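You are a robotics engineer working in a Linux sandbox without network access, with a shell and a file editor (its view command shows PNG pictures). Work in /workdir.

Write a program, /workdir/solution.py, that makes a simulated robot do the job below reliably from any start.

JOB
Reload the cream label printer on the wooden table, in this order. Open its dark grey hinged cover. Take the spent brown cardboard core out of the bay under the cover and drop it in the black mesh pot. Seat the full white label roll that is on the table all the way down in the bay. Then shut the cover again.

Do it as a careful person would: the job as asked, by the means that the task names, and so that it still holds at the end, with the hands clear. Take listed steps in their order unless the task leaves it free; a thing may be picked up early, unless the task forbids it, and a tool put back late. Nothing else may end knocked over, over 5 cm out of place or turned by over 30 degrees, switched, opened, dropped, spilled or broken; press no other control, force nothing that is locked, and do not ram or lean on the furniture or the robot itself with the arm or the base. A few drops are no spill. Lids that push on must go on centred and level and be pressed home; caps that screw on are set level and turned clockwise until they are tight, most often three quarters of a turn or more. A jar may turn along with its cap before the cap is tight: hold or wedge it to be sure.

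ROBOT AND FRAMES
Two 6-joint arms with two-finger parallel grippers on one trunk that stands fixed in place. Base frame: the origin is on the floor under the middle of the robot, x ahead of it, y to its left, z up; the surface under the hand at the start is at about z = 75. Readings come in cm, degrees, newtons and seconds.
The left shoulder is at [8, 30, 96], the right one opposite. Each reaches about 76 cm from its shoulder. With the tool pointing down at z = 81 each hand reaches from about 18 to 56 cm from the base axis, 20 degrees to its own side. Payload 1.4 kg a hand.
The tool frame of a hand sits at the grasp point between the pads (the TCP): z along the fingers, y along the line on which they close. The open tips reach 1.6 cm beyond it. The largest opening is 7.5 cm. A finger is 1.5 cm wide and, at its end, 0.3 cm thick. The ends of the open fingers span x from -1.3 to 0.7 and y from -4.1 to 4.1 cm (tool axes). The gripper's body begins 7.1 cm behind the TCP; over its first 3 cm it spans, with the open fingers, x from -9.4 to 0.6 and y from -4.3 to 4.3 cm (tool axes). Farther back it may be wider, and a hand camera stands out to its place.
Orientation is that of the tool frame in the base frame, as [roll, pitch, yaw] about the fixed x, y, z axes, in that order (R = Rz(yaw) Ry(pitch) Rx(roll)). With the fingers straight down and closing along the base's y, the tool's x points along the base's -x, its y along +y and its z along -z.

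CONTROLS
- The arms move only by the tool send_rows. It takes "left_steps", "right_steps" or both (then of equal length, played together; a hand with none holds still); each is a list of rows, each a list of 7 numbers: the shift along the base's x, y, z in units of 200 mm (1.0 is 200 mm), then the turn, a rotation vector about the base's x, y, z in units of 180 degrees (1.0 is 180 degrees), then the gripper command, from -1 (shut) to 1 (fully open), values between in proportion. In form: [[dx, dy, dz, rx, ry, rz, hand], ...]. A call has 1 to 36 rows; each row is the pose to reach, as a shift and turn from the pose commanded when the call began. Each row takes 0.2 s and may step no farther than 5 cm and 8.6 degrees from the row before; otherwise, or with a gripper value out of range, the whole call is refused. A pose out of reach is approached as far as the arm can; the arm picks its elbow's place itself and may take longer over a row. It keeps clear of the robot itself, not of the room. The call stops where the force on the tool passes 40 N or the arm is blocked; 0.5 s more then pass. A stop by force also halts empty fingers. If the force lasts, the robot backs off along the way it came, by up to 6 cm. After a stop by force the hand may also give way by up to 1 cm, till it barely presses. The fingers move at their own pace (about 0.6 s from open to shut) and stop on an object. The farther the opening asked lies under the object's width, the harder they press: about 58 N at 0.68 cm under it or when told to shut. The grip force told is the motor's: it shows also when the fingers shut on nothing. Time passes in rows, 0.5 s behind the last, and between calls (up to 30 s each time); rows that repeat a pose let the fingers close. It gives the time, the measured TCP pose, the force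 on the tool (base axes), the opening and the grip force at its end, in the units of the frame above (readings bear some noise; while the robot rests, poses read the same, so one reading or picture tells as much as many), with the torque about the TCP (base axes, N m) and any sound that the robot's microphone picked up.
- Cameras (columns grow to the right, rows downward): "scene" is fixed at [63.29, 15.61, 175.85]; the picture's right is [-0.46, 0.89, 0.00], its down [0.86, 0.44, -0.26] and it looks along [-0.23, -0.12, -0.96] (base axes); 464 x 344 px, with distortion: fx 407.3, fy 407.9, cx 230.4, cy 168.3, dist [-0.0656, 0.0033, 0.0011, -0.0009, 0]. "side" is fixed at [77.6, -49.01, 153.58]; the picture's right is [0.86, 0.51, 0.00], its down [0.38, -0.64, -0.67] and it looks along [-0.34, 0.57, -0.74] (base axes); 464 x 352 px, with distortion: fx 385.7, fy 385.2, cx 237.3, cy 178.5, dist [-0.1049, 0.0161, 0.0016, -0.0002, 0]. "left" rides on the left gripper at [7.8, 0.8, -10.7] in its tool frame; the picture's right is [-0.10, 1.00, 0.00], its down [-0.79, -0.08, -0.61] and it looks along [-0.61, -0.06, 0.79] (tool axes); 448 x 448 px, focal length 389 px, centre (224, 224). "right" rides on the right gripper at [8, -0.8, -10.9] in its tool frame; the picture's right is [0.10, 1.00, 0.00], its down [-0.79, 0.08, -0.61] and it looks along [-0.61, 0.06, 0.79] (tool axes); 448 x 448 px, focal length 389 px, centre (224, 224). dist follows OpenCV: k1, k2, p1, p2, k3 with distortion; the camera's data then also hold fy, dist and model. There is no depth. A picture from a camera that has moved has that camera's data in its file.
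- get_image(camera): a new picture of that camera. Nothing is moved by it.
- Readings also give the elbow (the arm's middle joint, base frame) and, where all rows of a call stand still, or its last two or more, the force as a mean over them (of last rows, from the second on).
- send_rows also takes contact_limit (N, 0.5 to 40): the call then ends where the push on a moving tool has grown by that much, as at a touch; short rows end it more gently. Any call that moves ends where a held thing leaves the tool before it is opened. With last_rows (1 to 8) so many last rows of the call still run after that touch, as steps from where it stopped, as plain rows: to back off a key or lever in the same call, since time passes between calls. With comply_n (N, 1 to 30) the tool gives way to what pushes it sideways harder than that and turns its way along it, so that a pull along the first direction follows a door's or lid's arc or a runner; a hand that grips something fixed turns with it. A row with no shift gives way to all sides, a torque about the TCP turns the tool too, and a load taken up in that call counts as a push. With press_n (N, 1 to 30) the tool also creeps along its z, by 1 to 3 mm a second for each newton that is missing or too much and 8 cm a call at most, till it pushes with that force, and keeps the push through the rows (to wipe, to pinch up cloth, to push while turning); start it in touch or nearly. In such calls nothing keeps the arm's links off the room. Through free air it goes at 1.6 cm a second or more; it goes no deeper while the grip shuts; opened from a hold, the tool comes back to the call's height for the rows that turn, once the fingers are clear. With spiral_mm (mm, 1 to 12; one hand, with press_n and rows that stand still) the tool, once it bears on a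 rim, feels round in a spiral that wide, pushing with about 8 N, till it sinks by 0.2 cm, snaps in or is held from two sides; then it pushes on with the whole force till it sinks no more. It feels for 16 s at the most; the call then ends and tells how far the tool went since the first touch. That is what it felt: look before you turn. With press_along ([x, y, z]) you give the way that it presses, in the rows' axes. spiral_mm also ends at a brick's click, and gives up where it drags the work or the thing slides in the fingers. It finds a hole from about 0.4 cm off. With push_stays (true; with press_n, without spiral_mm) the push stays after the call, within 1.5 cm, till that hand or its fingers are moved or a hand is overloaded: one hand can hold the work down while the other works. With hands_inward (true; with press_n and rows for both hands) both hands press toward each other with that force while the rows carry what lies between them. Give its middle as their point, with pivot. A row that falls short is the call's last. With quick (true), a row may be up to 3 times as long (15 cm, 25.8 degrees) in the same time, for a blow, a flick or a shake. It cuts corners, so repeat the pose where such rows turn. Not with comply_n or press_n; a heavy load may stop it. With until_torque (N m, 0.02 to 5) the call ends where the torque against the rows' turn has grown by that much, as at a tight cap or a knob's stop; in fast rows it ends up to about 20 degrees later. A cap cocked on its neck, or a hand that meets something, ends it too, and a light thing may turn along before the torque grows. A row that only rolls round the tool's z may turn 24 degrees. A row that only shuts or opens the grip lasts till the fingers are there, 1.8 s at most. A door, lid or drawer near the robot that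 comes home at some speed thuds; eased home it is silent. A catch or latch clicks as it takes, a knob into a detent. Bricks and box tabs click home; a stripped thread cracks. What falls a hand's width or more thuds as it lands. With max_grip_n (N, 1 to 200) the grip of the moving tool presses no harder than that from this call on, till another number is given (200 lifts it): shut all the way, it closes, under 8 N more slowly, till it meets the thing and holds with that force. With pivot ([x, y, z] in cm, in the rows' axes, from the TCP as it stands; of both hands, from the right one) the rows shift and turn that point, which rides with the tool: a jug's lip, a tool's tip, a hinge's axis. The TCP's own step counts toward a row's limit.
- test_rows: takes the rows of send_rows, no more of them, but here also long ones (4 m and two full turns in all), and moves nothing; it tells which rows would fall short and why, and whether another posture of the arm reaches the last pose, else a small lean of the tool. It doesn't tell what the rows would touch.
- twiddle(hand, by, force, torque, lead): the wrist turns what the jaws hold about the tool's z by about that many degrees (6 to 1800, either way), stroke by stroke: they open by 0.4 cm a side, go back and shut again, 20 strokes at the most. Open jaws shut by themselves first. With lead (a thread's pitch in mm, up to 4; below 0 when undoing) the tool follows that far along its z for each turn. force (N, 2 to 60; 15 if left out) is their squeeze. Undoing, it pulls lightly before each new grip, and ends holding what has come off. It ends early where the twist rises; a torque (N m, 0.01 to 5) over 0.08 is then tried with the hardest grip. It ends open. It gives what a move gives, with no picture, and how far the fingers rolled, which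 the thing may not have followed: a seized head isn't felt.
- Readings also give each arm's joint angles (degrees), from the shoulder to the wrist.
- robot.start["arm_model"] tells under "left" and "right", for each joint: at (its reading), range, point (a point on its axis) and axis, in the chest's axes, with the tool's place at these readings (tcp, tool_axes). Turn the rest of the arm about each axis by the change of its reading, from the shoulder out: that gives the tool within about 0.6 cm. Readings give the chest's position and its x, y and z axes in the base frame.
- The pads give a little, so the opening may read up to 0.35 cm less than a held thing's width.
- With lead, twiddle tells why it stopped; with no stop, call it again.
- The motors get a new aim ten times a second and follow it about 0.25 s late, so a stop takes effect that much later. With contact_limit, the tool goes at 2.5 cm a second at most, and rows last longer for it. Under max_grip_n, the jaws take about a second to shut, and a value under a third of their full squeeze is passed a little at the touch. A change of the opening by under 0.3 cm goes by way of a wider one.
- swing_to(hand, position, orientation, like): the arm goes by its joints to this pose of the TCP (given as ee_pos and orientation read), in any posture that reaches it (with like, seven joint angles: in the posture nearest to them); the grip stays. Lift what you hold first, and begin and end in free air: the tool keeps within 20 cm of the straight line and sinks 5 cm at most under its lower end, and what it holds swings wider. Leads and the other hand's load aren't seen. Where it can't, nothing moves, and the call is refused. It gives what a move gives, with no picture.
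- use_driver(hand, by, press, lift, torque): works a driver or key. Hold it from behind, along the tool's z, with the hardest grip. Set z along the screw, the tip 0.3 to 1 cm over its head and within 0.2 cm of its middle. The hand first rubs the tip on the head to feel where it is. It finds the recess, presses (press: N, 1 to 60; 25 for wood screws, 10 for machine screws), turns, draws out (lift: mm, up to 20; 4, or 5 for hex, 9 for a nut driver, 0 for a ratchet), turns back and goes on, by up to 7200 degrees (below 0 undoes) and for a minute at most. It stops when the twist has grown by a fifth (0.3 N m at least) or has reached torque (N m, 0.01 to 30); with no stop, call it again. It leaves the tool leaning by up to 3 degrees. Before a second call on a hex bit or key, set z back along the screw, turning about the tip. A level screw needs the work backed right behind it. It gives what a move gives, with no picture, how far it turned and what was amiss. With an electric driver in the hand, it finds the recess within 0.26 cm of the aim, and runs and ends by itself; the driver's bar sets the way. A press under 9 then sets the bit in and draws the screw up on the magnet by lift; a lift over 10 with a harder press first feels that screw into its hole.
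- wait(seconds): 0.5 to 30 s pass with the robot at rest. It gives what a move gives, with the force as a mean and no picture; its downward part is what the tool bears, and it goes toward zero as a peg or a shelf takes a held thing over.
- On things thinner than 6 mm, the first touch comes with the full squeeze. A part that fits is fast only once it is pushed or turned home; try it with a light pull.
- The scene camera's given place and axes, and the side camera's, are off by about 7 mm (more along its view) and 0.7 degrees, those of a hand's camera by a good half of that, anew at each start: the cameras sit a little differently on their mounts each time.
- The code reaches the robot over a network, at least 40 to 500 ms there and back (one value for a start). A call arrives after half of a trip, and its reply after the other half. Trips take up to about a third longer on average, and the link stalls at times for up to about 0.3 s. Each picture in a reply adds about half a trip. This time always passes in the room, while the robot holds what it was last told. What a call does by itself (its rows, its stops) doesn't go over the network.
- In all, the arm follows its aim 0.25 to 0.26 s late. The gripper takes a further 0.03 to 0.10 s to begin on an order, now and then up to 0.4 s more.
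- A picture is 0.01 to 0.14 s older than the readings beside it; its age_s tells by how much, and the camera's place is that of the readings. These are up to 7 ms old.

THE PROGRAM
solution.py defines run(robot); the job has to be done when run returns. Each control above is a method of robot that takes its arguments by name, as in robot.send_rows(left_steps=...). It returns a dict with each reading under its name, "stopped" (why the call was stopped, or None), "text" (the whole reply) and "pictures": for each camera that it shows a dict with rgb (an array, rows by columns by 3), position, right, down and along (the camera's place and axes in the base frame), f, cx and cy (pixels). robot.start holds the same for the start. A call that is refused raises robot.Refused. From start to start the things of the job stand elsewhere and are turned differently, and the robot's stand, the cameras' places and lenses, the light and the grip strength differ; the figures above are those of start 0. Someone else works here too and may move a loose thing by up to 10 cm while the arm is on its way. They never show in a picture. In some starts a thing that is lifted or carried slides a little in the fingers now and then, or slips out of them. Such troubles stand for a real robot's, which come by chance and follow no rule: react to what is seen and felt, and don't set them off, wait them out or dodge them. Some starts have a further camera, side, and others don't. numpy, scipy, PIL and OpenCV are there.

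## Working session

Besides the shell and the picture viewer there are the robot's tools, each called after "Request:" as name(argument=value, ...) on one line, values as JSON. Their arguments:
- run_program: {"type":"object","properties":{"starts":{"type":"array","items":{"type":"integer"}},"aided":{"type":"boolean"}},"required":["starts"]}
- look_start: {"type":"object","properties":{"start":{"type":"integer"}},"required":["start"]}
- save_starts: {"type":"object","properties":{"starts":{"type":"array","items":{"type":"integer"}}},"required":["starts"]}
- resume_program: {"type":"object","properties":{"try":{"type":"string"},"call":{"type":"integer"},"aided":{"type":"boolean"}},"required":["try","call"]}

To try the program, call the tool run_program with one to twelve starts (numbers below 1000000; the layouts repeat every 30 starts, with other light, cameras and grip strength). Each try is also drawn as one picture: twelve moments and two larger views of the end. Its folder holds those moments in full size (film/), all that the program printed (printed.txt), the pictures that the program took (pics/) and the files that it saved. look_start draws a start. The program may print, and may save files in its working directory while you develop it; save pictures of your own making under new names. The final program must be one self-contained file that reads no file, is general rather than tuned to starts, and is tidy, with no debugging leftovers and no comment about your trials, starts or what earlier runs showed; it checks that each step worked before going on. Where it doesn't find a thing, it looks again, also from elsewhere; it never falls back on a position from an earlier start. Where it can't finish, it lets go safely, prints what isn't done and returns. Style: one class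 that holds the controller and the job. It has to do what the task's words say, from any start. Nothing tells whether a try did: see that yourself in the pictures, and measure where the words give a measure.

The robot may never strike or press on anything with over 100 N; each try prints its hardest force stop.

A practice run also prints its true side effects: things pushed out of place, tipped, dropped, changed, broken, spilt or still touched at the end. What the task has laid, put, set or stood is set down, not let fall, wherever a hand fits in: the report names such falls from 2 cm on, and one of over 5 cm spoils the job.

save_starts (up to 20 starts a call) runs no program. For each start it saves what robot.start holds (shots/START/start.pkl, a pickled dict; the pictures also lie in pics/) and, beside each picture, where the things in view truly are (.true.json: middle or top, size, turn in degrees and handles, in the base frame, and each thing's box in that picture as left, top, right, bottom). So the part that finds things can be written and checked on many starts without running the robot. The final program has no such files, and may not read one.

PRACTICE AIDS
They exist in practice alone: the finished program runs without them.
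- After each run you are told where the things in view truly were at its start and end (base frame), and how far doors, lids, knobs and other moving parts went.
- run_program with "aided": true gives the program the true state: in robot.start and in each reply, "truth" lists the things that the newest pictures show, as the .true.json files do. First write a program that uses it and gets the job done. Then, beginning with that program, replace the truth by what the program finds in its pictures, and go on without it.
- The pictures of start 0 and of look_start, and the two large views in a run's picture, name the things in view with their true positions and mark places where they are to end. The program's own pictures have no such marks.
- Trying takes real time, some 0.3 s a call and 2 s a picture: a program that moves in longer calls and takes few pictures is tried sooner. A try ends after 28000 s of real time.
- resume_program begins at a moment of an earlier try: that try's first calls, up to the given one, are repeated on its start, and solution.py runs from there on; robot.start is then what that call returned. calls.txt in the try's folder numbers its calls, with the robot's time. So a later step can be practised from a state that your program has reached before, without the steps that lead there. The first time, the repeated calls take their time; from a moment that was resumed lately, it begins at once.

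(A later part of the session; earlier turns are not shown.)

```bash
cd /workdir/dev; cat p5_job.py
```

```text
# ---------------------------------------------------------------- controller and job

HANDS = {'left': 1, 'right': -1}
AREA = (22, -52), (74, 52)      # where on the table things are looked for
SEEN, FOUND = 0.58, 0.68        # shares of an outline: enough where a thing is expected, and anywhere else
CARRY = TABLE + RIM + 2.6       # the height at which a held thing's foot passes over everything
GRIP_DEPTH = {'core': 1.4, 'roll': 1.1}
GRIP_FORCE = {'core': 28, 'roll': 52}
GRIP_OPENING = {'core': 5.4, 'roll': FULL_OPENING}
BAY_LEANS = 37, 44              # between these the hand clears both the open cover and the printer's top
TRIES = 5


class Reloader:
    """Steers both arms and does the job. Poses are those of the pad, as the cameras see them.

    A step that goes wrong raises RuntimeError. The hand then backs off, and the step begins
    again from what the cameras show.
    """

    def __init__(self, robot):
        self.robot = robot
        self.reading = robot.start
        self.camera_shift = {}      # of each fixed camera, so that all agree on the printer's place
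        self.camera = {}            # place and axes of each hand's camera on its gripper
        self.links = {hand: arm_links(robot.start['arm_model'][hand], np.array(robot.start['chest position']))
                      for hand in HANDS}
        self.aim = {hand: self.read_pose(hand) for hand in HANDS}
        self.opening = dict.fromkeys(HANDS, FULL_OPENING)
        # A hand is truly off its reading by shift and skew, and rests short of its aim by lag.
        self.shift, self.skew, self.lag = ({hand: np.zeros(3) for hand in HANDS} for _ in range(3))
        self.printer = None
        self.cover = 0.0
        self.things = {}            # frames in the room
        self.held = {}              # for a hand, the thing's name and its frame in tool axes
        self.clutter = []
        self.roll_lifted = False

    # ------------------------------------------------------------ poses and moves

    def read_pose(self, hand):
        axes = Rotation.from_euler('xyz', self.reading[hand + '_orientation'], degrees=True).as_matrix()
        return np.array(self.reading[hand + '_ee_pos'], float), axes

    def pose(self, hand):
        tcp, axes = self.read_pose(hand)
        axes = turn(self.skew[hand]) @ axes
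        return tcp + self.shift[hand] + axes @ PAD, axes

    def as_read(self, hand, pad, axes):
        return pad - axes @ PAD - self.shift[hand], turn(-self.skew[hand]) @ axes

    def slack(self, hand, pad, axes):
        return reach_slack(self.links[hand], *self.as_read(hand, pad, axes))

    def bearing(self, hand, spot):
        return heading_of(spot - self.links[hand].base)

    def reachable(self, hand, spot, axes, point=np.zeros(3)):
        """The pose that puts a point of the hand on the spot, leaning otherwise than asked only if it must."""
        level = np.cross(turn([0, 0, self.bearing(hand, spot)])[:, 0], UP)
        for extra in sorted(range(-40, 61), key=abs):
            for leaned in (axes @ turn([0, -extra, 0]), turn(level * extra / 3) @ axes):
                if self.slack(hand, spot - leaned @ point, leaned) >= 0:
                    return spot - leaned @ point, leaned
        raise RuntimeError(f'the {hand} hand does not reach {spot.round()}')

    def play(self, hand, poses, **options):
        """Sends poses (as read) as rows."""
        grip = 2 * self.opening[hand] / FULL_OPENING - 1
        for first in range(0, len(poses), 36):
            part, (tcp, axes) = poses[first:first + 36], self.aim[hand]
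            rows = [[*((p - tcp) / 20).tolist(), *(turn_of(a @ axes.T) / 180).tolist(), grip] for p, a in part]
            self.reading = self.robot.send_rows(**{hand + '_steps': rows}, **options)
            self.aim[hand] = self.read_pose(hand) if self.reading['stopped'] else part[-1]
            if self.reading['stopped']:
                raise RuntimeError(f'the {hand} arm was stopped: {self.reading["stopped"]}')
            if self.has_lost_hold(hand):
                raise RuntimeError(f'the {self.held[hand][0]} has slipped out of the fingers')

    def move(self, hand, way, step):
        """Moves in straight lines through poses, by at most `step` a row."""
        poses, (tcp, axes) = [], self.aim[hand]
        for pose in way:
            goal, goal_axes = self.as_read(hand, *pose)
            goal = goal + self.lag[hand]
            swing = turn_of(goal_axes @ axes.T)
            count = int(max(np.linalg.norm(goal - tcp) / step, np.linalg.norm(swing) / min(7.0, 4 * step))) + 1
            poses += [(tcp + (goal - tcp) * k / count, turn(swing * k / count) @ axes) for k in range(1, count + 1)]
            tcp, axes = goal, goal_axes
        self.play(hand, poses + poses[-1:])

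    def travel(self, hand, way, step=2.5):
        """A move through free air, checked for having arrived."""
        self.lag[hand] = 0.8 * UP * (hand in self.held)
        for legs in (way, way[-1:]):
            self.move(hand, legs, step)
            pad, axes = self.pose(hand)
            if np.linalg.norm(pad - way[-1][0]) < 2.8 and np.linalg.norm(turn_of(axes @ way[-1][1].T)) < 8:
                return
            self.aim[hand] = self.read_pose(hand)
        raise RuntimeError(f'the {hand} arm falls short of {way[-1][0].round()}')

    def settle(self, hand, pad, axes, within, step=1.0, tries=5):
        """Goes to a pose and leads the soft arm until it, or what it holds, is there. Gives what is left."""
        point = self.load_point(hand) if hand in self.held else np.zeros(3)
        for _ in range(tries):
            self.move(hand, [(pad, axes)], step)
            now, now_axes = self.pose(hand)
            error = pad - now + (axes - now_axes) @ point
            if np.linalg.norm(error) < within:
                break
            self.lag[hand] = np.clip(self.lag[hand] + 0.7 * error, (-1.5, -1.5, -1.8), (1.5, 1.5, 2.5))
        return np.linalg.norm(error)

    def set_opening(self, hand, opening):
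        self.opening[hand] = opening
        self.play(hand, [self.aim[hand]] * 2, max_grip_n=200)

    def grip(self, hand, force):
        """Shuts the fingers with that force and gives the opening at which they come to rest."""
        self.opening[hand] = 0.0
        for _ in range(6):
            before = self.reading[hand + '_opening']
            self.play(hand, [self.aim[hand]] * 3, max_grip_n=force)
            if abs(self.reading[hand + '_opening'] - before) < 0.05:
                break
        return self.reading[hand + '_opening']

    def park(self, hand):
        """Lifts the hand and swings it out to its own side, out of the cameras' way."""
        side, (pad, axes) = HANDS[hand], self.pose(hand)
        home = self.links[hand].base * (1, 1, 0) + vec(18, 17 * side, TABLE + 25)
        lifted = vec(min(pad[0], 42), pad[1], max(pad[2], TABLE + 23))
        self.travel(hand, [self.reachable(hand, vec(*pad[:2], lifted[2]), axes), self.reachable(hand, lifted, axes),
                           self.reachable(hand, home, tool_axes(43 * side, 20))], 3.5)

    def cramp(self, hand, pads, axes, opening, obstacles):
        """How short of room and of reach the hand is at those places."""
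        points, room = hand_hull(opening, self.camera[hand][0])
        hull = np.array(pads)[:, None] + points @ axes.T
        gap = np.min([distances(solid, hull) for solid in obstacles + self.clutter] + [hull[..., 2] - TABLE], 0)
        slack = self.slack(hand, pads[0], axes)
        return (np.maximum(room - gap, 0) ** 2).max(0).sum() + 0.1 * max(0, 2 - slack) ** 2 + 20 * max(0, -slack)

    # ------------------------------------------------------------ what is known

    def in_printer(self, x, y, z):
        return self.printer[1] + self.printer[0] @ vec(x, y, z)

    def from_printer(self, spot):
        return self.printer[0].T @ (spot - self.printer[1])

    def on_cover(self, angle, point):
        axes, origin = cover_frame(self.printer, angle)
        return origin + axes @ point

    def facing(self):
        return heading_of(self.printer[0][:, 0])

    def in_bay(self, name):
        return all(np.abs(self.from_printer(middle(name, self.things[name]))[:2]) < BAY_HALF)

    def solids(self, *leave_out):
        """Everything that is known to be on the table, but for what is named."""
        solids = [] if 'printer' in leave_out else printer_solids(self.printer, self.cover)
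        for name, frame in self.things.items():
            if name not in leave_out:
                solids += thing_solids(name, frame)
        return solids

    # ------------------------------------------------------------ looking

    def picture(self, camera):
        return self.robot.get_image(camera=camera)['pictures'][camera]

    def fixed_view(self, camera):
        view = make_view(self.picture(camera))
        return view._replace(position=view.position + self.camera_shift.get(camera, 0))

    def calibrate(self, hand, picture):
        """Finds the hand camera's true place on the gripper from the fingers in its picture."""
        view, (tcp, axes) = make_view(picture), self.read_pose(hand)
        view = view._replace(position=axes.T @ (view.position - tcp), axes=view.axes @ axes)
        offset, seen = camera_offset(view, self.reading[hand + '_opening'])
        if hand not in self.camera or seen > self.camera[hand][2]:
            self.camera[hand] = view.position + offset, view.axes, seen

    def hand_view(self, hand):
        """A new picture of the hand's camera, as a view in tool axes."""
        view = make_view(self.picture(hand))._replace(position=self.camera[hand][0], axes=self.camera[hand][1])
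        return view._replace(mask=hand_mask(view, self.reading[hand + '_opening']))

    def placed(self, hand, view, shift, skew):
        """A view in tool axes as it stands in the room, and the solids of what the hand holds."""
        tcp, axes = self.read_pose(hand)
        tcp, axes = tcp + shift, turn(skew) @ axes
        load = []
        if hand in self.held:
            name, (own, top) = self.held[hand]
            load = untraced(thing_solids(name, (axes @ own, tcp + axes @ top)))
        return view._replace(position=tcp + axes @ view.position, axes=view.axes @ axes.T), load

    def in_room(self, hand, view):
        return self.placed(hand, view, self.shift[hand], self.skew[hand])[0]

    def look_at_printer(self, hand, view, covers=None):
        """Corrects the hand's pose by the printer. False if it is not seen.

        With guesses of the cover's angle this is a first look, which also measures that angle.
        """
        others = untraced(self.solids('printer'))
        spread = [0.8] * 3 + [2.5] * 3 + [8] if covers else [0.4] * 3 + [1.2] * 3 + [0.5]

        def scene(x):
            placed, load = self.placed(hand, view, x[:3], x[3:6])
            return placed, printer_solids(self.printer, x[6]) + others + load

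        for cover in covers or [self.cover]:
            x, seen = fit(scene, [*self.shift[hand], *self.skew[hand], cover], spread)
            owner, support = edge_support(*scene(x))
            cover_seen = support[owner < 2].sum() / max(np.sum(owner < 2), 25)
            if seen > SEEN and (not covers or cover_seen > 0.5 and seen > FOUND):
                self.shift[hand], self.skew[hand], self.cover = x[:3], x[3:6], x[6]
                return True
        return False

    def sight_printer(self, hand, pad, axes):
        """Looks at the printer and its cover from a pose and, failing that, from farther off."""
        for away in (vec(0, 0, 0), vec(-2, 0, 2), vec(-5, 3 * HANDS[hand], 4)):
            self.travel(hand, [self.reachable(hand, pad + self.printer[0] @ away, axes)])
            view = self.hand_view(hand)
            if self.look_at_printer(hand, view, [self.cover, 0, COVER_OPEN, 20, 40, 60, 80]):
                return view
        raise RuntimeError(f'the {hand} camera does not make out the printer')

    def look_on_table(self, hand, view, name, spread):
        """Corrects the place of a thing on the table, and the hand's height and tilt. False if it is not seen."""
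        others, frame, shift, skew = untraced(self.solids(name)), self.things[name], self.shift[hand], self.skew[hand]

        def result(x):
            return shift + x[3] * UP, skew + (*x[4:], 0), moved(name, frame, (*x[:2], 0), x[2] * UP)

        def scene(x):
            placed, load = self.placed(hand, view, *result(x)[:2])
            return placed, thing_solids(name, result(x)[2]) + others + load

        yaw = 8 * spread if tilt(frame) > 45 else 0.1
        x, seen = fit(scene, np.zeros(6), [spread, spread, yaw, min(spread, 0.6), 2.2 * spread, 2.2 * spread])
        if seen > SEEN:
            self.shift[hand], self.skew[hand], self.things[name] = result(x)
        return seen > SEEN

    def measure(self, view, name, guesses, spread, others, axes=EYE):
        """The frame of a thing near one of the guesses, or None. Shift and turn are free along the axes."""
        best = SEEN, None
        for guess in guesses:
            def frame(x):
                return moved(name, guess, axes @ x[:3], axes @ x[3:])

            x, seen = fit(lambda x: (view, thing_solids(name, frame(x)) + untraced(others)), np.zeros(6), spread)
            if seen > best[0]:
                best = seen, frame(x)
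            if seen > 0.78:
                break
        return best[1]

    def look_at_load(self, hand, view):
        """Measures how the held thing sits in the fingers, where it may have slid or swung."""
        (name, (own, top)), (pad, axes) = self.load(hand), self.pose(hand)
        swings = [turn(axes[:, 1] * angle) for angle in (0, -12, 12, -30, 30)]
        frame = self.measure(self.in_room(hand, view), name, [(swing @ own, pad + swing @ (top - pad)) for swing in swings],
                             [0.5, 0.12, 0.5, 1, 4, 1], self.solids('pot'), axes)
        if frame is not None:
            self.held[hand] = name, (axes.T @ frame[0], axes.T @ (frame[1] - pad) + PAD)

    def look_inside(self, view, name, floor, others):
        """The frame of a thing that stands or leans on the floor of the bay or the pot, or None."""
        upright = resting(name, *floor)
        guesses = [upright]
        if name == 'core':
            guesses += [moved(name, upright, np.zeros(3), turn([0, 0, way])[:, 0] * 22) for way in range(0, 360, 60)]
        return self.measure(view, name, guesses, [1.1, 1.1, 0.35, 7, 7, 0.1], others)

    def look_in_bay(self, hand, name):
        """True if the thing is in the bay, whose frame is then known."""
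        side = HANDS[hand]
        self.things.pop(name, None)
        for x, y, z, heading in ((-5, 4, 7, 40), (-6, 1, 9, 10)):
            view = self.sight_printer(hand, self.in_printer(x, y * side, RIM + z),
                                      tool_axes(self.facing() - heading * side, 26))
            frame = self.look_inside(self.in_room(hand, view), name, self.in_printer(0, 0, BAY_FLOOR), self.solids())
< truncated lines 294-451 >
...ption
            pads = top - GRIP_DEPTH[name] * own[:, 2] + np.array(way_in(axes)[::-1] + [2 * UP, 10 * UP])
            return self.cramp(hand, pads, axes, GRIP_OPENING[name], obstacles) + awkward + (axes[:, 1] @ own[:, 2] / 0.3) ** 2

        obstacles = self.solids(name)
        frame, axes, _ = min(options, key=cost)
        return frame, axes, way_in(axes)

    def take(self, hand, name):
        """Closes in on the thing, looking at each stage, grips it and lifts it to the carrying height."""
        def spot():
            return self.things[name][1] - GRIP_DEPTH[name] * self.things[name][0][:, 2]

        def look(spread):
            view = self.hand_view(hand)
            if self.in_bay(name):
                self.look_at_printer(hand, view)
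                frame = self.measure(self.in_room(hand, view), name, [self.things[name]], [0.4, 0.4, 0.2, 2, 2, 0.1],
                                     self.solids(name))
                if frame is not None:
                    self.things[name] = frame
                    return
            elif self.look_on_table(hand, view, name, spread):
                return
            raise RuntimeError(f'the {name} is no longer where it was')

        self.things[name], axes, way_in = self.plan_grip(hand, name)
        first = spot() + way_in[0]
        self.set_opening(hand, GRIP_OPENING[name])
        above = [] if self.in_bay(name) else self.way_out(hand) + [self.reachable(hand, vec(*first[:2], CARRY + 7), axes)]
        self.travel(hand, above + [self.reachable(hand, first, axes)])
        look(1.1)
        for k, offset in enumerate(way_in[1:]):
            room = GRIP_OPENING[name] / 2 - RADIUS[name]
            self.settle(hand, *self.reachable(hand, spot() + offset, axes), 0.3 if k == 0 else min(0.25, 0.7 * room), 0.7)
            look(0.4)
        pad, axes = self.pose(hand)
        if np.linalg.norm(spot() - pad) > 0.9:
            raise RuntimeError(f'the fingers do not get round the {name}')
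        if abs(self.grip(hand, GRIP_FORCE[name]) - 2 * RADIUS[name]) > 0.5:
            raise RuntimeError(f'the fingers missed the {name}')
        own, top = self.things.pop(name)
        own = axes.T @ own
        own = turn(np.degrees(np.cross(own[:, 2], unit(own[:, 2] * (1, 0, 1))))) @ own      # the pads set it straight
        self.held[hand] = name, (own, (axes.T @ (top - pad) + PAD) * (1, 0, 1))
        self.lift(hand)

    def lift(self, hand):
        pad, axes = self.pose(hand)
        rise = max(CARRY - lowest(*self.load(hand)), 0.1)
        self.travel(hand, [self.reachable(hand, pad + height * UP, axes) for height in np.linspace(0, rise, 6)[1:]], 1.0)
        self.look_at_load(hand, self.hand_view(hand))

    def let_go(self, hand, opening):
        """Opens the fingers and draws them up and away."""
        name, frame = self.load(hand)
        self.things[name] = frame
        del self.held[hand]
        self.set_opening(hand, opening)
        pad, axes = self.pose(hand)
        away = unit(UP - 0.5 * axes[:, 2])
        self.move(hand, [self.reachable(hand, pad + distance * away, axes) for distance in (2.5, 6)], 0.7)

    def set_aside(self, hand):
        """Stands the held thing on a free spot of the table."""
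        name, obstacles, options = self.held[hand][0], self.solids(), []
        for heading in HANDS[hand] * np.arange(-35, 16, 5):
            for reach in (38, 42, 46, 50):
                foot = self.links[hand].base * (1, 1, 0) + turn([0, 0, heading]) @ vec(reach, 0, TABLE)
                pad, axes = self.carrying(hand, foot, heading)
                room = min(distances(solid, foot + UP) for solid in obstacles + self.clutter) - RADIUS[name]
                options.append((self.cramp(hand, [pad], axes, FULL_OPENING, obstacles) + max(0, 7 - room) ** 2
                                + 0.01 * reach, heading, *foot[:2]))
        _, heading, x, y = min(options)
        self.travel(hand, self.way_out(hand) + [self.carrying(hand, vec(x, y, CARRY), heading)], 1.5)
        for z in (4, 1.5, 0):
            self.look_at_load(hand, self.hand_view(hand))
            self.settle(hand, *self.carrying(hand, vec(x, y, TABLE + z), heading), 0.3, 0.8, 3)
        self.let_go(hand, FULL_OPENING)

    # ------------------------------------------------------------ the cover

    def lift_cover(self, hand):
        """Pinches the ends of the tab and raises the cover far enough for a finger to get under."""
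        start = self.cover if self.cover > 3 else 0.0
        above = vec(0, 0, 0.65)
        axes = self.reachable(hand, self.on_cover(start + 14, TAB) + above, tool_axes(self.facing(), 20))[1]
        self.set_opening(hand, 6.6)
        spot = self.on_cover(start, TAB) + above
        self.sight_printer(hand, spot + 2.5 * UP, axes)
        self.settle(hand, spot + 0.7 * UP, axes, 0.25)
        if not self.look_at_printer(hand, self.hand_view(hand)):
            raise RuntimeError('the printer is no longer where it was')
        self.settle(hand, spot, axes, 0.15, 0.4)
        if abs(self.grip(hand, 16) - TAB_WIDTH) > 0.5:
            raise RuntimeError("the fingers missed the cover's tab")
        self.lag[hand] = 0.8 * UP
        self.move(hand, [self.reachable(hand, self.on_cover(angle, TAB) + above, axes)
                         for angle in np.linspace(start, 42, 12)[1:]], 0.8)
        self.cover = 40.0
        self.set_opening(hand, 6.6)
        pad, axes = self.pose(hand)
        self.travel(hand, [self.reachable(hand, pad + self.printer[0] @ vec(-0.5, 0, 2), axes)], 1)

    def push_cover_open(self, hand):
        """Sets the shut fingers under the raised cover and swings it back."""
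        def at(angle, radius=11.3):
            lean = np.interp(angle, (20, 100), (52, 58))
            return self.reachable(hand, self.on_cover(angle, vec(-radius, 0, -1.3)), tool_axes(self.facing(), lean))

        start = min(max(self.cover - 9, 17.0), 80.0)
        self.set_opening(hand, 0.3)
        self.travel(hand, [at(start + 4, 17.5), at(start, 15.5)])
        self.settle(hand, *at(start, 15.5), 0.4)
        self.move(hand, [at(angle) for angle in np.linspace(start, COVER_OPEN - 3, 20)], 1.0)
        self.settle(hand, *at(COVER_OPEN), 0.25, 0.4, 3)
        self.cover = COVER_OPEN
        self.travel(hand, [at(80)])
        self.set_opening(hand, FULL_OPENING)

    def open_cover(self, hand):
        axes = tool_axes(self.facing(), 25)
        self.sight_printer(hand, self.in_printer(-12, 0, RIM + 12), axes)
        if self.cover < 22:
            self.lift_cover(hand)
            self.sight_printer(hand, self.in_printer(-11, 0, RIM + 13), axes)
        if 22 <= self.cover < COVER_OPEN - 4:
            self.push_cover_open(hand)
            self.sight_printer(hand, self.in_printer(-8, 6 * HANDS[hand], RIM + 10),
                               tool_axes(self.facing() - 25 * HANDS[hand], 30))
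        if self.cover < COVER_OPEN - 5:
            raise RuntimeError('the cover is not open')

    def shut_cover(self, hand):
        """Reaches round the cover's side with the shut fingers, draws it down and eases it home."""
        side = HANDS[hand]

        def at(angle, above, aside=4.8):
            heading = self.facing() - side * np.interp(angle, (0, 70), (45, 65))
            lean = np.interp(angle, (10, 80), (35, 75))
            return self.reachable(hand, self.on_cover(angle, vec(-9.5, side * aside, above)), tool_axes(heading, lean))

        def sight():
            self.sight_printer(hand, self.in_printer(-8, 6 * side, RIM + 9), tool_axes(self.facing() - 30 * side, 30))

        sight()
        start = max(self.cover, 12.0)
        self.set_opening(hand, 0.3)
        beside = self.reachable(hand, self.in_printer(-2, 13 * side, RIM + 13), at(start, 4)[1])
        self.travel(hand, [beside, at(start, 0, 12), at(start, 4, 10)], 2)
        self.settle(hand, *at(start, 4, 10), 0.5)
        self.move(hand, [at(start, 4)] + [at(angle, 1.6) for angle in np.linspace(start, 12, 20)], 1.0)
        self.move(hand, [at(angle, 1.4) for angle in np.linspace(10, 0, 10)], 0.3)
        for above in (1.1, 0.7, 0.3, -0.1, -0.5):
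            if 'click' in self.reading['text']:
                break
            self.move(hand, [at(0, above)], 0.2)
        self.travel(hand, [at(0, 6)], 1)
        self.cover = 0.0
        self.set_opening(hand, FULL_OPENING)
        sight()
        if self.cover > 1.5:
            raise RuntimeError('the cover is still ajar')

    # ------------------------------------------------------------ core and roll

    def drop_core(self, hand):
        """Takes the held core to the pot and lets it go as far down in it as the hand gets."""
        pot = self.things['pot'][1]
        heading = self.bearing(hand, pot)
        before = vec(*pot[:2], CARRY) - 7 * turn([0, 0, heading])[:, 0]
        self.travel(hand, self.way_out(hand) + [self.carrying(hand, before, heading)], 1.6)
        for spread, z in ((1.2, LENGTH['pot'] + 1.8), (0.5, LENGTH['pot'] - 2.5), (0.5, POT_FLOOR + 1.3), (0.4, None)):
            view = self.hand_view(hand)
            if spread > 1 or z == LENGTH['pot'] - 2.5:
                self.look_at_load(hand, view)
            if not self.look_on_table(hand, view, 'pot', spread):
                del self.things['pot']
                raise RuntimeError('the pot is no longer where it was')
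            if z is None or z < 5 and tilt(self.load(hand)[1]) > 12:
                break
            self.settle(hand, *self.carrying(hand, vec(*self.things['pot'][1][:2], TABLE + z), heading), 0.3)
        self.let_go(hand, 4.2)
        del self.things['core']

    def remove_core(self, hand):
        if 'pot' not in self.things:
            self.find(hand, 'pot')
        if hand not in self.held:
            if not self.look_in_bay(hand, 'core'):
                if self.look_in_pot(hand):
                    return
                self.park(hand)
                self.find(hand, 'pot')
                self.find(hand, 'core')
            self.take(hand, 'core')
        self.drop_core(hand)
        if not self.look_in_pot(hand):
            raise RuntimeError('the core is not in the pot')

    def roll_is_seated(self, hand):
        if not self.look_in_bay(hand, 'roll'):
            return False
        frame = self.things['roll']
        return tilt(frame) < 6 and frame[1][2] < TABLE + BAY_FLOOR + LENGTH['roll'] + 0.45

    def seat_roll(self, hand):
        """Takes the held roll in over the bay's side and lowers it onto the floor."""
        side, floor = HANDS[hand], self.in_printer(0, 0, BAY_FLOOR)

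        def cramp(heading):
            pad, axes = self.carrying(hand, floor, heading, BAY_LEANS)
            return self.cramp(hand, [pad, pad + 2 * UP], axes, FULL_OPENING, self.solids())

        def at(x, y, z):
            return self.carrying(hand, self.in_printer(x, y, z), heading, BAY_LEANS)

        heading, height = min(self.facing() - side * np.arange(30, 61, 2), key=cramp), CARRY - TABLE
        pad, axes = self.pose(hand)
        x, y, z = self.from_printer(pad)
        if y * side > 8:
            aside = side * max(y * side, 13)
            self.travel(hand, [self.reachable(hand, self.in_printer(min(x, -3.5), aside, z), axes),
                               at(-3.5, 13 * side, height)], 1.6)
            self.look_at_load(hand, self.hand_view(hand))
        self.travel(hand, [at(-3.5, 4 * side, height)], 1.6)
        for k, z in enumerate((height - 1, RIM - 2, BAY_FLOOR + 2, BAY_FLOOR + 0.1)):
            view = self.hand_view(hand)
            if not self.look_at_printer(hand, view, [self.cover] if k == 0 else None) and z > BAY_FLOOR + 2:
                raise RuntimeError('the printer is no longer where it was')
            self.look_at_load(hand, view)
            if self.settle(hand, *at(0, 0, z), 0.28, 0.8 if z > BAY_FLOOR + 1 else 0.4, 4) > 1.0:
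                raise RuntimeError('the roll does not go down into the bay')
        self.let_go(hand, FULL_OPENING)

    def load_roll(self, hand):
        if hand not in self.held:
            if self.roll_lifted and self.roll_is_seated(hand):
                return
            if 'roll' not in self.things or not self.in_bay('roll'):
                self.park(hand)
                self.find(hand, 'roll')
            self.roll_lifted = True
            self.take(hand, 'roll')
        if tilt(self.load(hand)[1]) > 25:
            self.set_aside(hand)
            self.park(hand)
            self.find(hand, 'roll')
            self.take(hand, 'roll')
        self.seat_roll(hand)
        if not self.roll_is_seated(hand):
            raise RuntimeError('the roll is not seated')

    # ------------------------------------------------------------ the whole job

    def back_off(self, hand):
        """Gets a hand clear after trouble: straight up with what it still holds, else open and away."""
        if hand in self.held:
            self.reading = self.robot.wait(seconds=1)
            if not self.has_lost_hold(hand):
                self.lift(hand)
                self.travel(hand, [self.pose(hand)] + self.way_out(hand), 1.6)
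                return
            del self.held[hand]
        if self.reading[hand + '_opening'] > self.opening[hand] + 0.5:
            self.set_opening(hand, min(self.reading[hand + '_opening'] + 1.5, FULL_OPENING))
        pad, axes = self.pose(hand)
        self.travel(hand, [self.reachable(hand, pad - 5 * axes[:, 2], axes)], 1)
        self.set_opening(hand, FULL_OPENING)
        self.park(hand)

    def attempt(self, step, hand):
        """Does a step and parks the hand, with fresh tries. Gives what went wrong last, or None."""
        trouble = None
        for _ in range(TRIES):
            try:
                if trouble:
                    self.back_off(hand)
                    if self.printer is not None:
                        self.locate_printer()
                step(hand)
                self.park(hand)
                return None
            except (RuntimeError, self.robot.Refused) as error:
                trouble = str(error)
        return trouble

    def give_up(self, hand):
        self.back_off(hand)
        if hand in self.held:
            self.set_aside(hand)

    def run(self):
        steps = [('finding the printer', self.survey, 'left'), ('opening the cover', self.open_cover, 'left'),
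                 ('dropping the core in the pot', self.remove_core, 'right'),
                 ('seating the roll', self.load_roll, 'left'), ('shutting the cover', self.shut_cover, 'left')]
        for k, (_, step, hand) in enumerate(steps):
            trouble = self.attempt(step, hand)
            if trouble:
                self.attempt(self.give_up, hand)
                print(f'Stopped: {trouble}. Not done: ' + ', '.join(name for name, _, _ in steps[k:]) + '.')
                return
        print('The core is in the pot, the roll is seated and the cover is shut.')


def run(robot):
    Reloader(robot).run()
```

```bash
cd /workdir/dev; cat dbg.py lib.py summ2.py ov.py; ls /workdir/runs
```

```text
# ======== development logging (not part of the final program)
import pickle, sys, time, traceback
np.set_printoptions(precision=2, suppress=True, linewidth=200)
_LOG = open('log.txt', 'w'); _S = {'n': 0, 'fit': None, 'truth': {}, 'call': 0}
def _log(*a): print(*a, file=_LOG, flush=True)
def _draw(view, solids, label):
    im = (np.clip(255 * (view.rgb / 255.) ** .7, 0, 255) * (.6 + .4 * view.mask[..., None])).astype(np.uint8)[..., ::-1].copy()
    e = find_edges(view, solids)
    if len(e.owner):
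        px = project(view, place(solids, e.owner, e.local)); sup = edge_support(view, solids)[1]
        for p, s in zip(px, sup): cv2.circle(im, tuple((p * 8).astype(int).tolist()), 8, (0, int(255 * s), int(255 * (1 - s))), -1, cv2.LINE_AA, 3)
    if im.shape[0] == im.shape[1]: im = im[::-1, ::-1].copy()
    cv2.putText(im, label, (3, 14), 0, .45, (0, 255, 255), 1)
    return im
_fit = fit
def fit(scene, prior, spread):
    x, seen = _fit(scene, prior, spread)
    _S['n'] += 1; who = sys._getframe(1).f_code.co_name
    if who == 'measure': who = sys._getframe(2).f_code.co_name
    if who == 'look_inside': who = sys._getframe(3).f_code.co_name
    v, so = scene(x); _o, _s = edge_support(v, so)
    _log(f'  fit{_S["n"]:03d} {who} seen {seen:.2f} n {len(_s)} cov {_s[_o < 2].sum() / max(np.sum(_o < 2), 25):.2f} x', x, 'dx', x - np.array(prior))
    cv2.imwrite(f'f{_S["n"]:03d}_{who}.jpg', _draw(v, so, f'{_S["n"]} {who} {seen:.2f}'))
    return x, seen
class _Spy:
    def __init__(s, robot): s.r = robot; s.Refused = robot.Refused; s.start = robot.start
    def __getattr__(s, name):
        f = getattr(s.r, name)
        def g(**kw):
            rep = f(**kw); _S['call'] += 1
            for t in rep.get('truth') or []:
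                k = t['name']
                if k in ('label printer lid', 'label roll', 'spent label core', 'pen pot', 'label printer'):
                    v = t['now'] if 'now' in t else (tuple(t['centre']), t.get('tilt'))
                    if _S['truth'].get(k) != v: _log('      TRUTH', k, v); _S['truth'][k] = v
            if name == 'send_rows':
                h = 'left' if 'left_steps' in kw else 'right'
                extra = [l for l in rep['text'].split('\n') if not l.startswith(('left', 'right', 'time', 'chest'))]
                st = [fr.name for fr in traceback.extract_stack()[:-1] if fr.name not in ('play', 'move', 'run', 'g', 'attempt')][-2:]
                _log(f'c{_S["call"]} t{rep["time"]} {h[0]} {"/".join(st)} n{len(kw[h + "_steps"])}', rep[h + '_ee_pos'], rep[h + '_orientation'], 'F', rep[h + '_ft_force'], 'o', rep[h + '_opening'], rep[h + '_grip_force'], 'q4', rep[h + '_joint angles'][3], 'lag', _S['job'].lag[h], *extra)
                if rep['stopped'] or (extra and st[-1] != 'shut_cover'): print(f'c{_S["call"]}', st, rep['stopped'], extra)
            elif name == 'get_image':
                j = _S['job']; _log(f'c{_S["call"]} image {kw["camera"]}')
                pickle.dump(dict(pic=rep['pictures'][kw['camera']], state={k: v for k, v in j.__dict__.items() if k not in ('robot', 'reading', 'links', 'clutter')}, reading={k: v for k, v in j.reading.items() if k not in ('pictures', 'truth')}, truth=rep.get('truth')), open(f's{_S["call"]:03d}_{kw["camera"]}.pkl', 'wb'))
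            return rep
        return g
class RuntimeError(RuntimeError):
    def __init__(self, *a): super().__init__(*a); _log('TROUBLE', *a); print(f'c{_S["call"]} trouble:', *a)
def run(robot):
    job = _S['job'] = Reloader(_Spy(robot))
    job.run()
    _log('cover', job.cover, 'camera', {h: (c[0], c[2]) for h, c in job.camera.items()}, 'clutter', [(c.centre, c.half) for c in job.clutter])
import pickle,glob,json,os,sys,time
for _f in sorted(glob.glob('/workdir/dev/p[12345]_*.py')): exec(compile(open(_f).read(),_f,'exec'))
np.set_printoptions(precision=2,suppress=True,linewidth=190)
import __main__
def load(f): return pickle.load(open(f,"rb"))
def rpy(o): return Rotation.from_euler('xyz',o,degrees=True).as_matrix()
def draw(view,solids,sc=1.5,label='',flip=True):
    im=np.clip(255*(view.rgb/255.)**.7,0,255)*(.6+.4*view.mask[...,None])
    im=cv2.resize(im.astype(np.uint8)[...,::-1],None,fx=sc,fy=sc,interpolation=cv2.INTER_CUBIC)
    if solids:
        e=find_edges(view,solids);px=project(view,place(solids,e.owner,e.local));sup=edge_support(view,solids)[1]
        for p,s in zip(px,sup): cv2.circle(im,tuple(((p+.5)*sc*8-4).astype(int).tolist()),8,(0,int(255*s),int(255*(1-s))),-1,cv2.LINE_AA,3)
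    if flip and im.shape[0]==im.shape[1]: im=im[::-1,::-1].copy()
    cv2.putText(im,label,(3,14),0,.45,(0,255,255),1)
    return im
def sheet(ims,cols,f='/workdir/dev/m.png'):
    H=max(i.shape[0] for i in ims);W=max(i.shape[1] for i in ims)
    ims=[cv2.copyMakeBorder(i,0,H-i.shape[0],0,W-i.shape[1],0) for i in ims]
    while len(ims)%cols: ims.append(0*ims[0])
    cv2.imwrite(f,np.vstack([np.hstack(ims[i:i+cols]) for i in range(0,len(ims),cols)]))
def restore(f):
    d=load(f); j=Reloader.__new__(Reloader); j.__dict__.update(d['state']); j.reading=d['reading']; j.clutter=[]
    j.picture=lambda cam: d['pic']; cam=f.split('_')[-1][:-4]
    return j,cam,d
def calls(run,who):
    out=[];cur=None
    for l in open(run+'/log.txt'):
        w=l.split()
        if len(w)==3 and w[1]=='image': cur=f'{run}/s{int(w[0][1:]):03d}_{w[2]}.pkl'
        if l.startswith('  fit') and w[1]==who: out.append((cur,float(w[3])))
    return out
import sys,re,glob
for d in sys.argv[1:]:
    L=open(d+'/log.txt').read().split('\n')
    low=[];ev=[];last={};pend=[];maxF=(0,'')
    for l in L:
        m=re.match(r'\s+fit(\d+) (\w+) seen ([\d.]+)',l)
        if m and m[2] not in('find_standing',) and float(m[3])<.7: low.append(f'{int(m[1])}{m[2][8:12]}:{m[3]}')
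        m=re.match(r'\s+TRUTH (.*?) (\(\(.*|-?[\d.]+)$',l)
        if m: pend.append((m[1],m[2]))
        m=re.match(r'c(\d+) t[\d.]+ (\w) (\S+) .* F \[(.*?)\] o (\S+)',l)
        if m:
            F=sum(float(v)**2 for v in m[4].split(','))**.5
            if F>maxF[0]: maxF=(round(F,1),m[1],m[3])
            for k,v in pend:
                if k in last and (k in('pen pot','label printer') or (k=='label printer lid' and not re.search('cover',m[3])) or (k=='label printer lid' and 'travel' in m[3]) or (k=='label roll' and re.search('take_roll|travel|let_go',m[3])) or (k=='spent label core' and re.search('take_core|let_go|travel',m[3]))):
                    ev.append(f'c{m[1]} {m[3]} {k.split()[-1]} {last[k]}->{v}'.replace('((','(').replace(', ',','))
                last[k]=v
            pend=[]
            if m[3]=='take/grip': ev.append(f'o{m[5]}') if not ev or ev[-1]!=f'o{m[5]}' else 0
        if l.startswith('TROUBLE'): ev.append(l)
    print(d,'maxF',maxF,'low',*low); print('    '+'\n    '.join(ev))
import sys,cv2,glob,numpy as np
cols=int(sys.argv[1]);ims=[]
for a in sys.argv[2:]:
    d,ns=a.split(':')
    for n in ns.split(','):
        f=glob.glob(f'/workdir/runs/{d}/f{int(n):03d}_*.jpg')[0]
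        im=cv2.imread(f);c=np.zeros((448,448,3),np.uint8);im=im[:448,:448];c[:im.shape[0],:im.shape[1]]=im
        cv2.putText(c,d,(3,440),0,.45,(0,255,255),1);ims.append(cv2.resize(c,(380,380),interpolation=cv2.INTER_AREA))
while len(ims)%cols: ims.append(0*ims[0])
cv2.imwrite('/workdir/dev/m.png',np.vstack([np.hstack(ims[i:i+cols]) for i in range(0,len(ims),cols)]))
003_start0
004_start0
005_start0
006_start0
007_start0
008_start1
009_start0
010_start1
010_start2
010_start3
010_start4
010_start5
010_start6
011_start10
011_start11
011_start12
011_start13
011_start14
011_start15
011_start16
011_start7
011_start8
011_start9
012_start12
012_start17
012_start9
```

```bash
cd /workdir/dev; sed -n 290,455p p5_job.py
```

```text
        for x, y, z, heading in ((-5, 4, 7, 40), (-6, 1, 9, 10)):
            view = self.sight_printer(hand, self.in_printer(x, y * side, RIM + z),
                                      tool_axes(self.facing() - heading * side, 26))
            frame = self.look_inside(self.in_room(hand, view), name, self.in_printer(0, 0, BAY_FLOOR), self.solids())
            if frame is not None:
                self.things[name] = frame
                return True
        return False

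    def look_in_pot(self, hand):
        """True if the core is seen in the pot."""
        for aside in (0, 25):
            if 'pot' not in self.things:
                self.find(hand, 'pot')
            top = self.things['pot'][1]
            axes = tool_axes(self.bearing(hand, top) + aside * HANDS[hand], 12)
            self.travel(hand, self.way_out(hand) + [self.reachable(hand, top + 5 * UP, axes)])
            view = self.hand_view(hand)
            if not self.look_on_table(hand, view, 'pot', 0.8):
                del self.things['pot']
                continue
            floor = vec(*self.things['pot'][1][:2], TABLE + POT_FLOOR)
            frame = self.look_inside(self.in_room(hand, view), 'core', floor, self.solids('pot'))
            if frame is not None and np.linalg.norm((middle('core', frame) - floor)[:2]) < RADIUS['pot']:
                return True
        return False

    def search_table(self, view, name):
        """Searches a view for the thing, standing or lying: the share of it that is seen, and its frame."""
        others, best = untraced(self.solids(name)), (0.0, None)
        for lying in [None] if name == 'pot' else [None, *range(0, 180, 20)]:
            for _, spot in search(view, lambda x, y: thing_solids(name, resting(name, x, y, TABLE, lying)), *AREA,
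                                  count=4 if lying is None else 2):
                def frame(x):
                    return resting(name, *x[:2], TABLE, None if lying is None else lying + x[2])

                if min(distances(solid, vec(*spot, TABLE + 1)) for solid in others) > RADIUS[name] - 1:
                    x, seen = fit(lambda x: (view._replace(position=view.position + x[3] * UP),
                                             thing_solids(name, frame(x)) + others), (*spot, 0, 0), (0.6, 0.6, 8, 0.4))
                    best = max(best, (seen, frame(x)), key=lambda found: found[0])
            if lying is None and best[0] > 0.78:
                break
        return best

    def find(self, hand, name):
        """Finds a thing on the table with the fixed cameras, or else with the hand's from several places."""
        self.things.pop(name, None)
        for lookout in (None, -5, -35, 20):
            views = []
            if lookout is not None:
                heading = lookout * HANDS[hand]
                spot = self.links[hand].base * (1, 1, 0) + turn([0, 0, heading]) @ vec(28, 0, TABLE + 24)
                self.travel(hand, self.way_out(hand) + [self.reachable(hand, spot, tool_axes(heading, 15))])
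                views = [self.in_room(hand, self.hand_view(hand))]
            best = FOUND, None
            for view in chain(map(self.fixed_view, self.camera_shift), views):
                best = max(best, self.search_table(view, name), key=lambda found: found[0])
                if best[0] > 0.78:
                    break
            if best[1] is not None:
                self.things[name] = best[1]
                return
        raise RuntimeError(f'the {name} is not to be seen')

    def find_clutter(self, view):
        """Yellow things, such as a roll of tape, as room that the hands keep out of."""
        colours, places = colour_map(view, TABLE + 8, *AREA)
        red, green, blue = np.moveaxis(colours, -1, 0)
        yellow = ((green > 0.84 * red) & (blue < 0.4 * green) & (green > 40)).astype(np.uint8)
        count, labels = cv2.connectedComponents(cv2.morphologyEx(yellow, cv2.MORPH_OPEN, np.ones((3, 3))))
        patches = [places[labels == label] for label in range(1, count)]
        self.clutter = [box((EYE, np.zeros(3)), (*spots.min(0)[:2] - 0.5, TABLE), (*spots.max(0)[:2] + 0.5, TABLE + 12),
                            'wood') for spots in patches if len(spots) > 40]

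    def locate_printer(self):
        """Finds the printer with the fixed cameras, and sets them right by it. False if none sees it."""
        found = False
        for camera in ('scene', 'side'):
            if camera in self.robot.start['pictures']:
                view = self.fixed_view(camera)
                frame = find_printer(view, self.cover, *AREA)
                if frame is not None:
                    if not found:
                        found, self.printer = True, (frame[0], vec(*frame[1][:2], TABLE))
                        self.find_clutter(view)
                    self.camera_shift[camera] = self.camera_shift.get(camera, 0) + self.printer[1] - frame[1]
        return found

    def survey(self, hand):
        """Gets both hands out of the way and finds the printer, through a hand's camera if need be."""
        for each in HANDS:
            if each not in self.camera:
                self.calibrate(each, self.robot.start['pictures'][each])
        for each in HANDS:
            self.park(each)
            if self.camera[each][2] < 0.95:
                self.calibrate(each, self.picture(each))
        if self.locate_printer():
            return
        for y in (5, 20, -10):
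            self.travel(hand, [self.reachable(hand, vec(34, y, TABLE + 32), tool_axes(-15, 10))])
            frame = find_printer(self.in_room(hand, self.hand_view(hand)), self.cover, *AREA)
            if frame is not None:
                self.printer = frame[0], vec(*frame[1][:2], TABLE)
                return
        raise RuntimeError('the printer is not to be seen')

    # ------------------------------------------------------------ taking, carrying, setting down

    def has_lost_hold(self, hand):
        return hand in self.held and self.reading[hand + '_opening'] < 2 * RADIUS[self.held[hand][0]] - 0.8

    def load(self, hand):
        """The held thing's name and its frame in the room."""
        (name, (own, top)), (pad, axes) = self.held[hand], self.pose(hand)
        return name, (axes @ own, pad + axes @ (top - PAD))

    def load_point(self, hand):
        """The point by which the held thing is steered, a little under its middle, from the pad in tool axes."""
        name, (own, top) = self.held[hand]
        return top - 0.6 * LENGTH[name] * own[:, 2] - PAD

    def carrying(self, hand, foot, heading, leans=(0, 70)):
        """The pose in which the held thing's foot is at that place, as upright as leans and reach allow."""
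        name, (own, _) = self.held[hand]
        upright = np.degrees(np.arctan2(-own[0, 2], -own[2, 2]))
        lean = np.clip(upright, *leans)
        slant = np.radians(abs(lean - upright))
        height = 0.4 * LENGTH[name] * np.cos(slant) + RADIUS[name] * np.sin(slant)
        return self.reachable(hand, foot + height * UP, tool_axes(heading, lean), self.load_point(hand))

    def way_out(self, hand):
        """From over the printer, the poses that lead to the hand's own side, past cover and buttons."""
        pad, axes = self.pose(hand)
        _, y, z = self.from_printer(pad)
        if y * HANDS[hand] > 10:
            return []
        return [self.reachable(hand, self.in_printer(-3.5, aside, z), axes) for aside in (y, 12 * HANDS[hand])]

    def plan_grip(self, hand, name):
        """The roomiest grip: the thing's frame with its top at the fingers, the hand's axes and its way in."""
        frame, options = self.things[name], []
        bearing = self.bearing(hand, frame[1])
        if tilt(frame) > 50:
            for end in (frame, moved(name, frame, np.zeros(3), 180 * unit(np.cross(frame[0][:, 2], UP)))):
                along = end[0][:, 2]
                options += [(end, turn(along * roll) @ tool_axes(heading_of(along), lean),
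                             ((lean + 5) / 20) ** 2 + (roll / 50) ** 2)
                            for lean in range(-10, 41, 5) for roll in range(-40, 41, 10)]
        else:
            best, scope = (np.mean(BAY_LEANS), 10) if name == 'roll' else (30, 25)
            options = [(frame, tool_axes(bearing + aside, lean), (aside / 80) ** 2 + ((lean - best) / scope) ** 2)
                       for aside in range(-75, 76, 5) for lean in range(12, 51, 2)]

        def way_in(axes):
            if name == 'roll' and tilt(frame) < 50:     # from the side, where its roundness guides the fingers
                back = np.cross(UP, axes[:, 1])
                return [a * back + b * UP for a, b in ((4.5, 7), (3.5, 3), (3.5, 0), (1.8, 0), (0, 0))]
            return [-axes[:, 2] * away for away in (9, 5, 2.2, 0)]

        def cost(option):
            (own, top), axes, awkward = option
            pads = top - GRIP_DEPTH[name] * own[:, 2] + np.array(way_in(axes)[::-1] + [2 * UP, 10 * UP])
            return self.cramp(hand, pads, axes, GRIP_OPENING[name], obstacles) + awkward + (axes[:, 1] @ own[:, 2] / 0.3) ** 2

        obstacles = self.solids(name)
```

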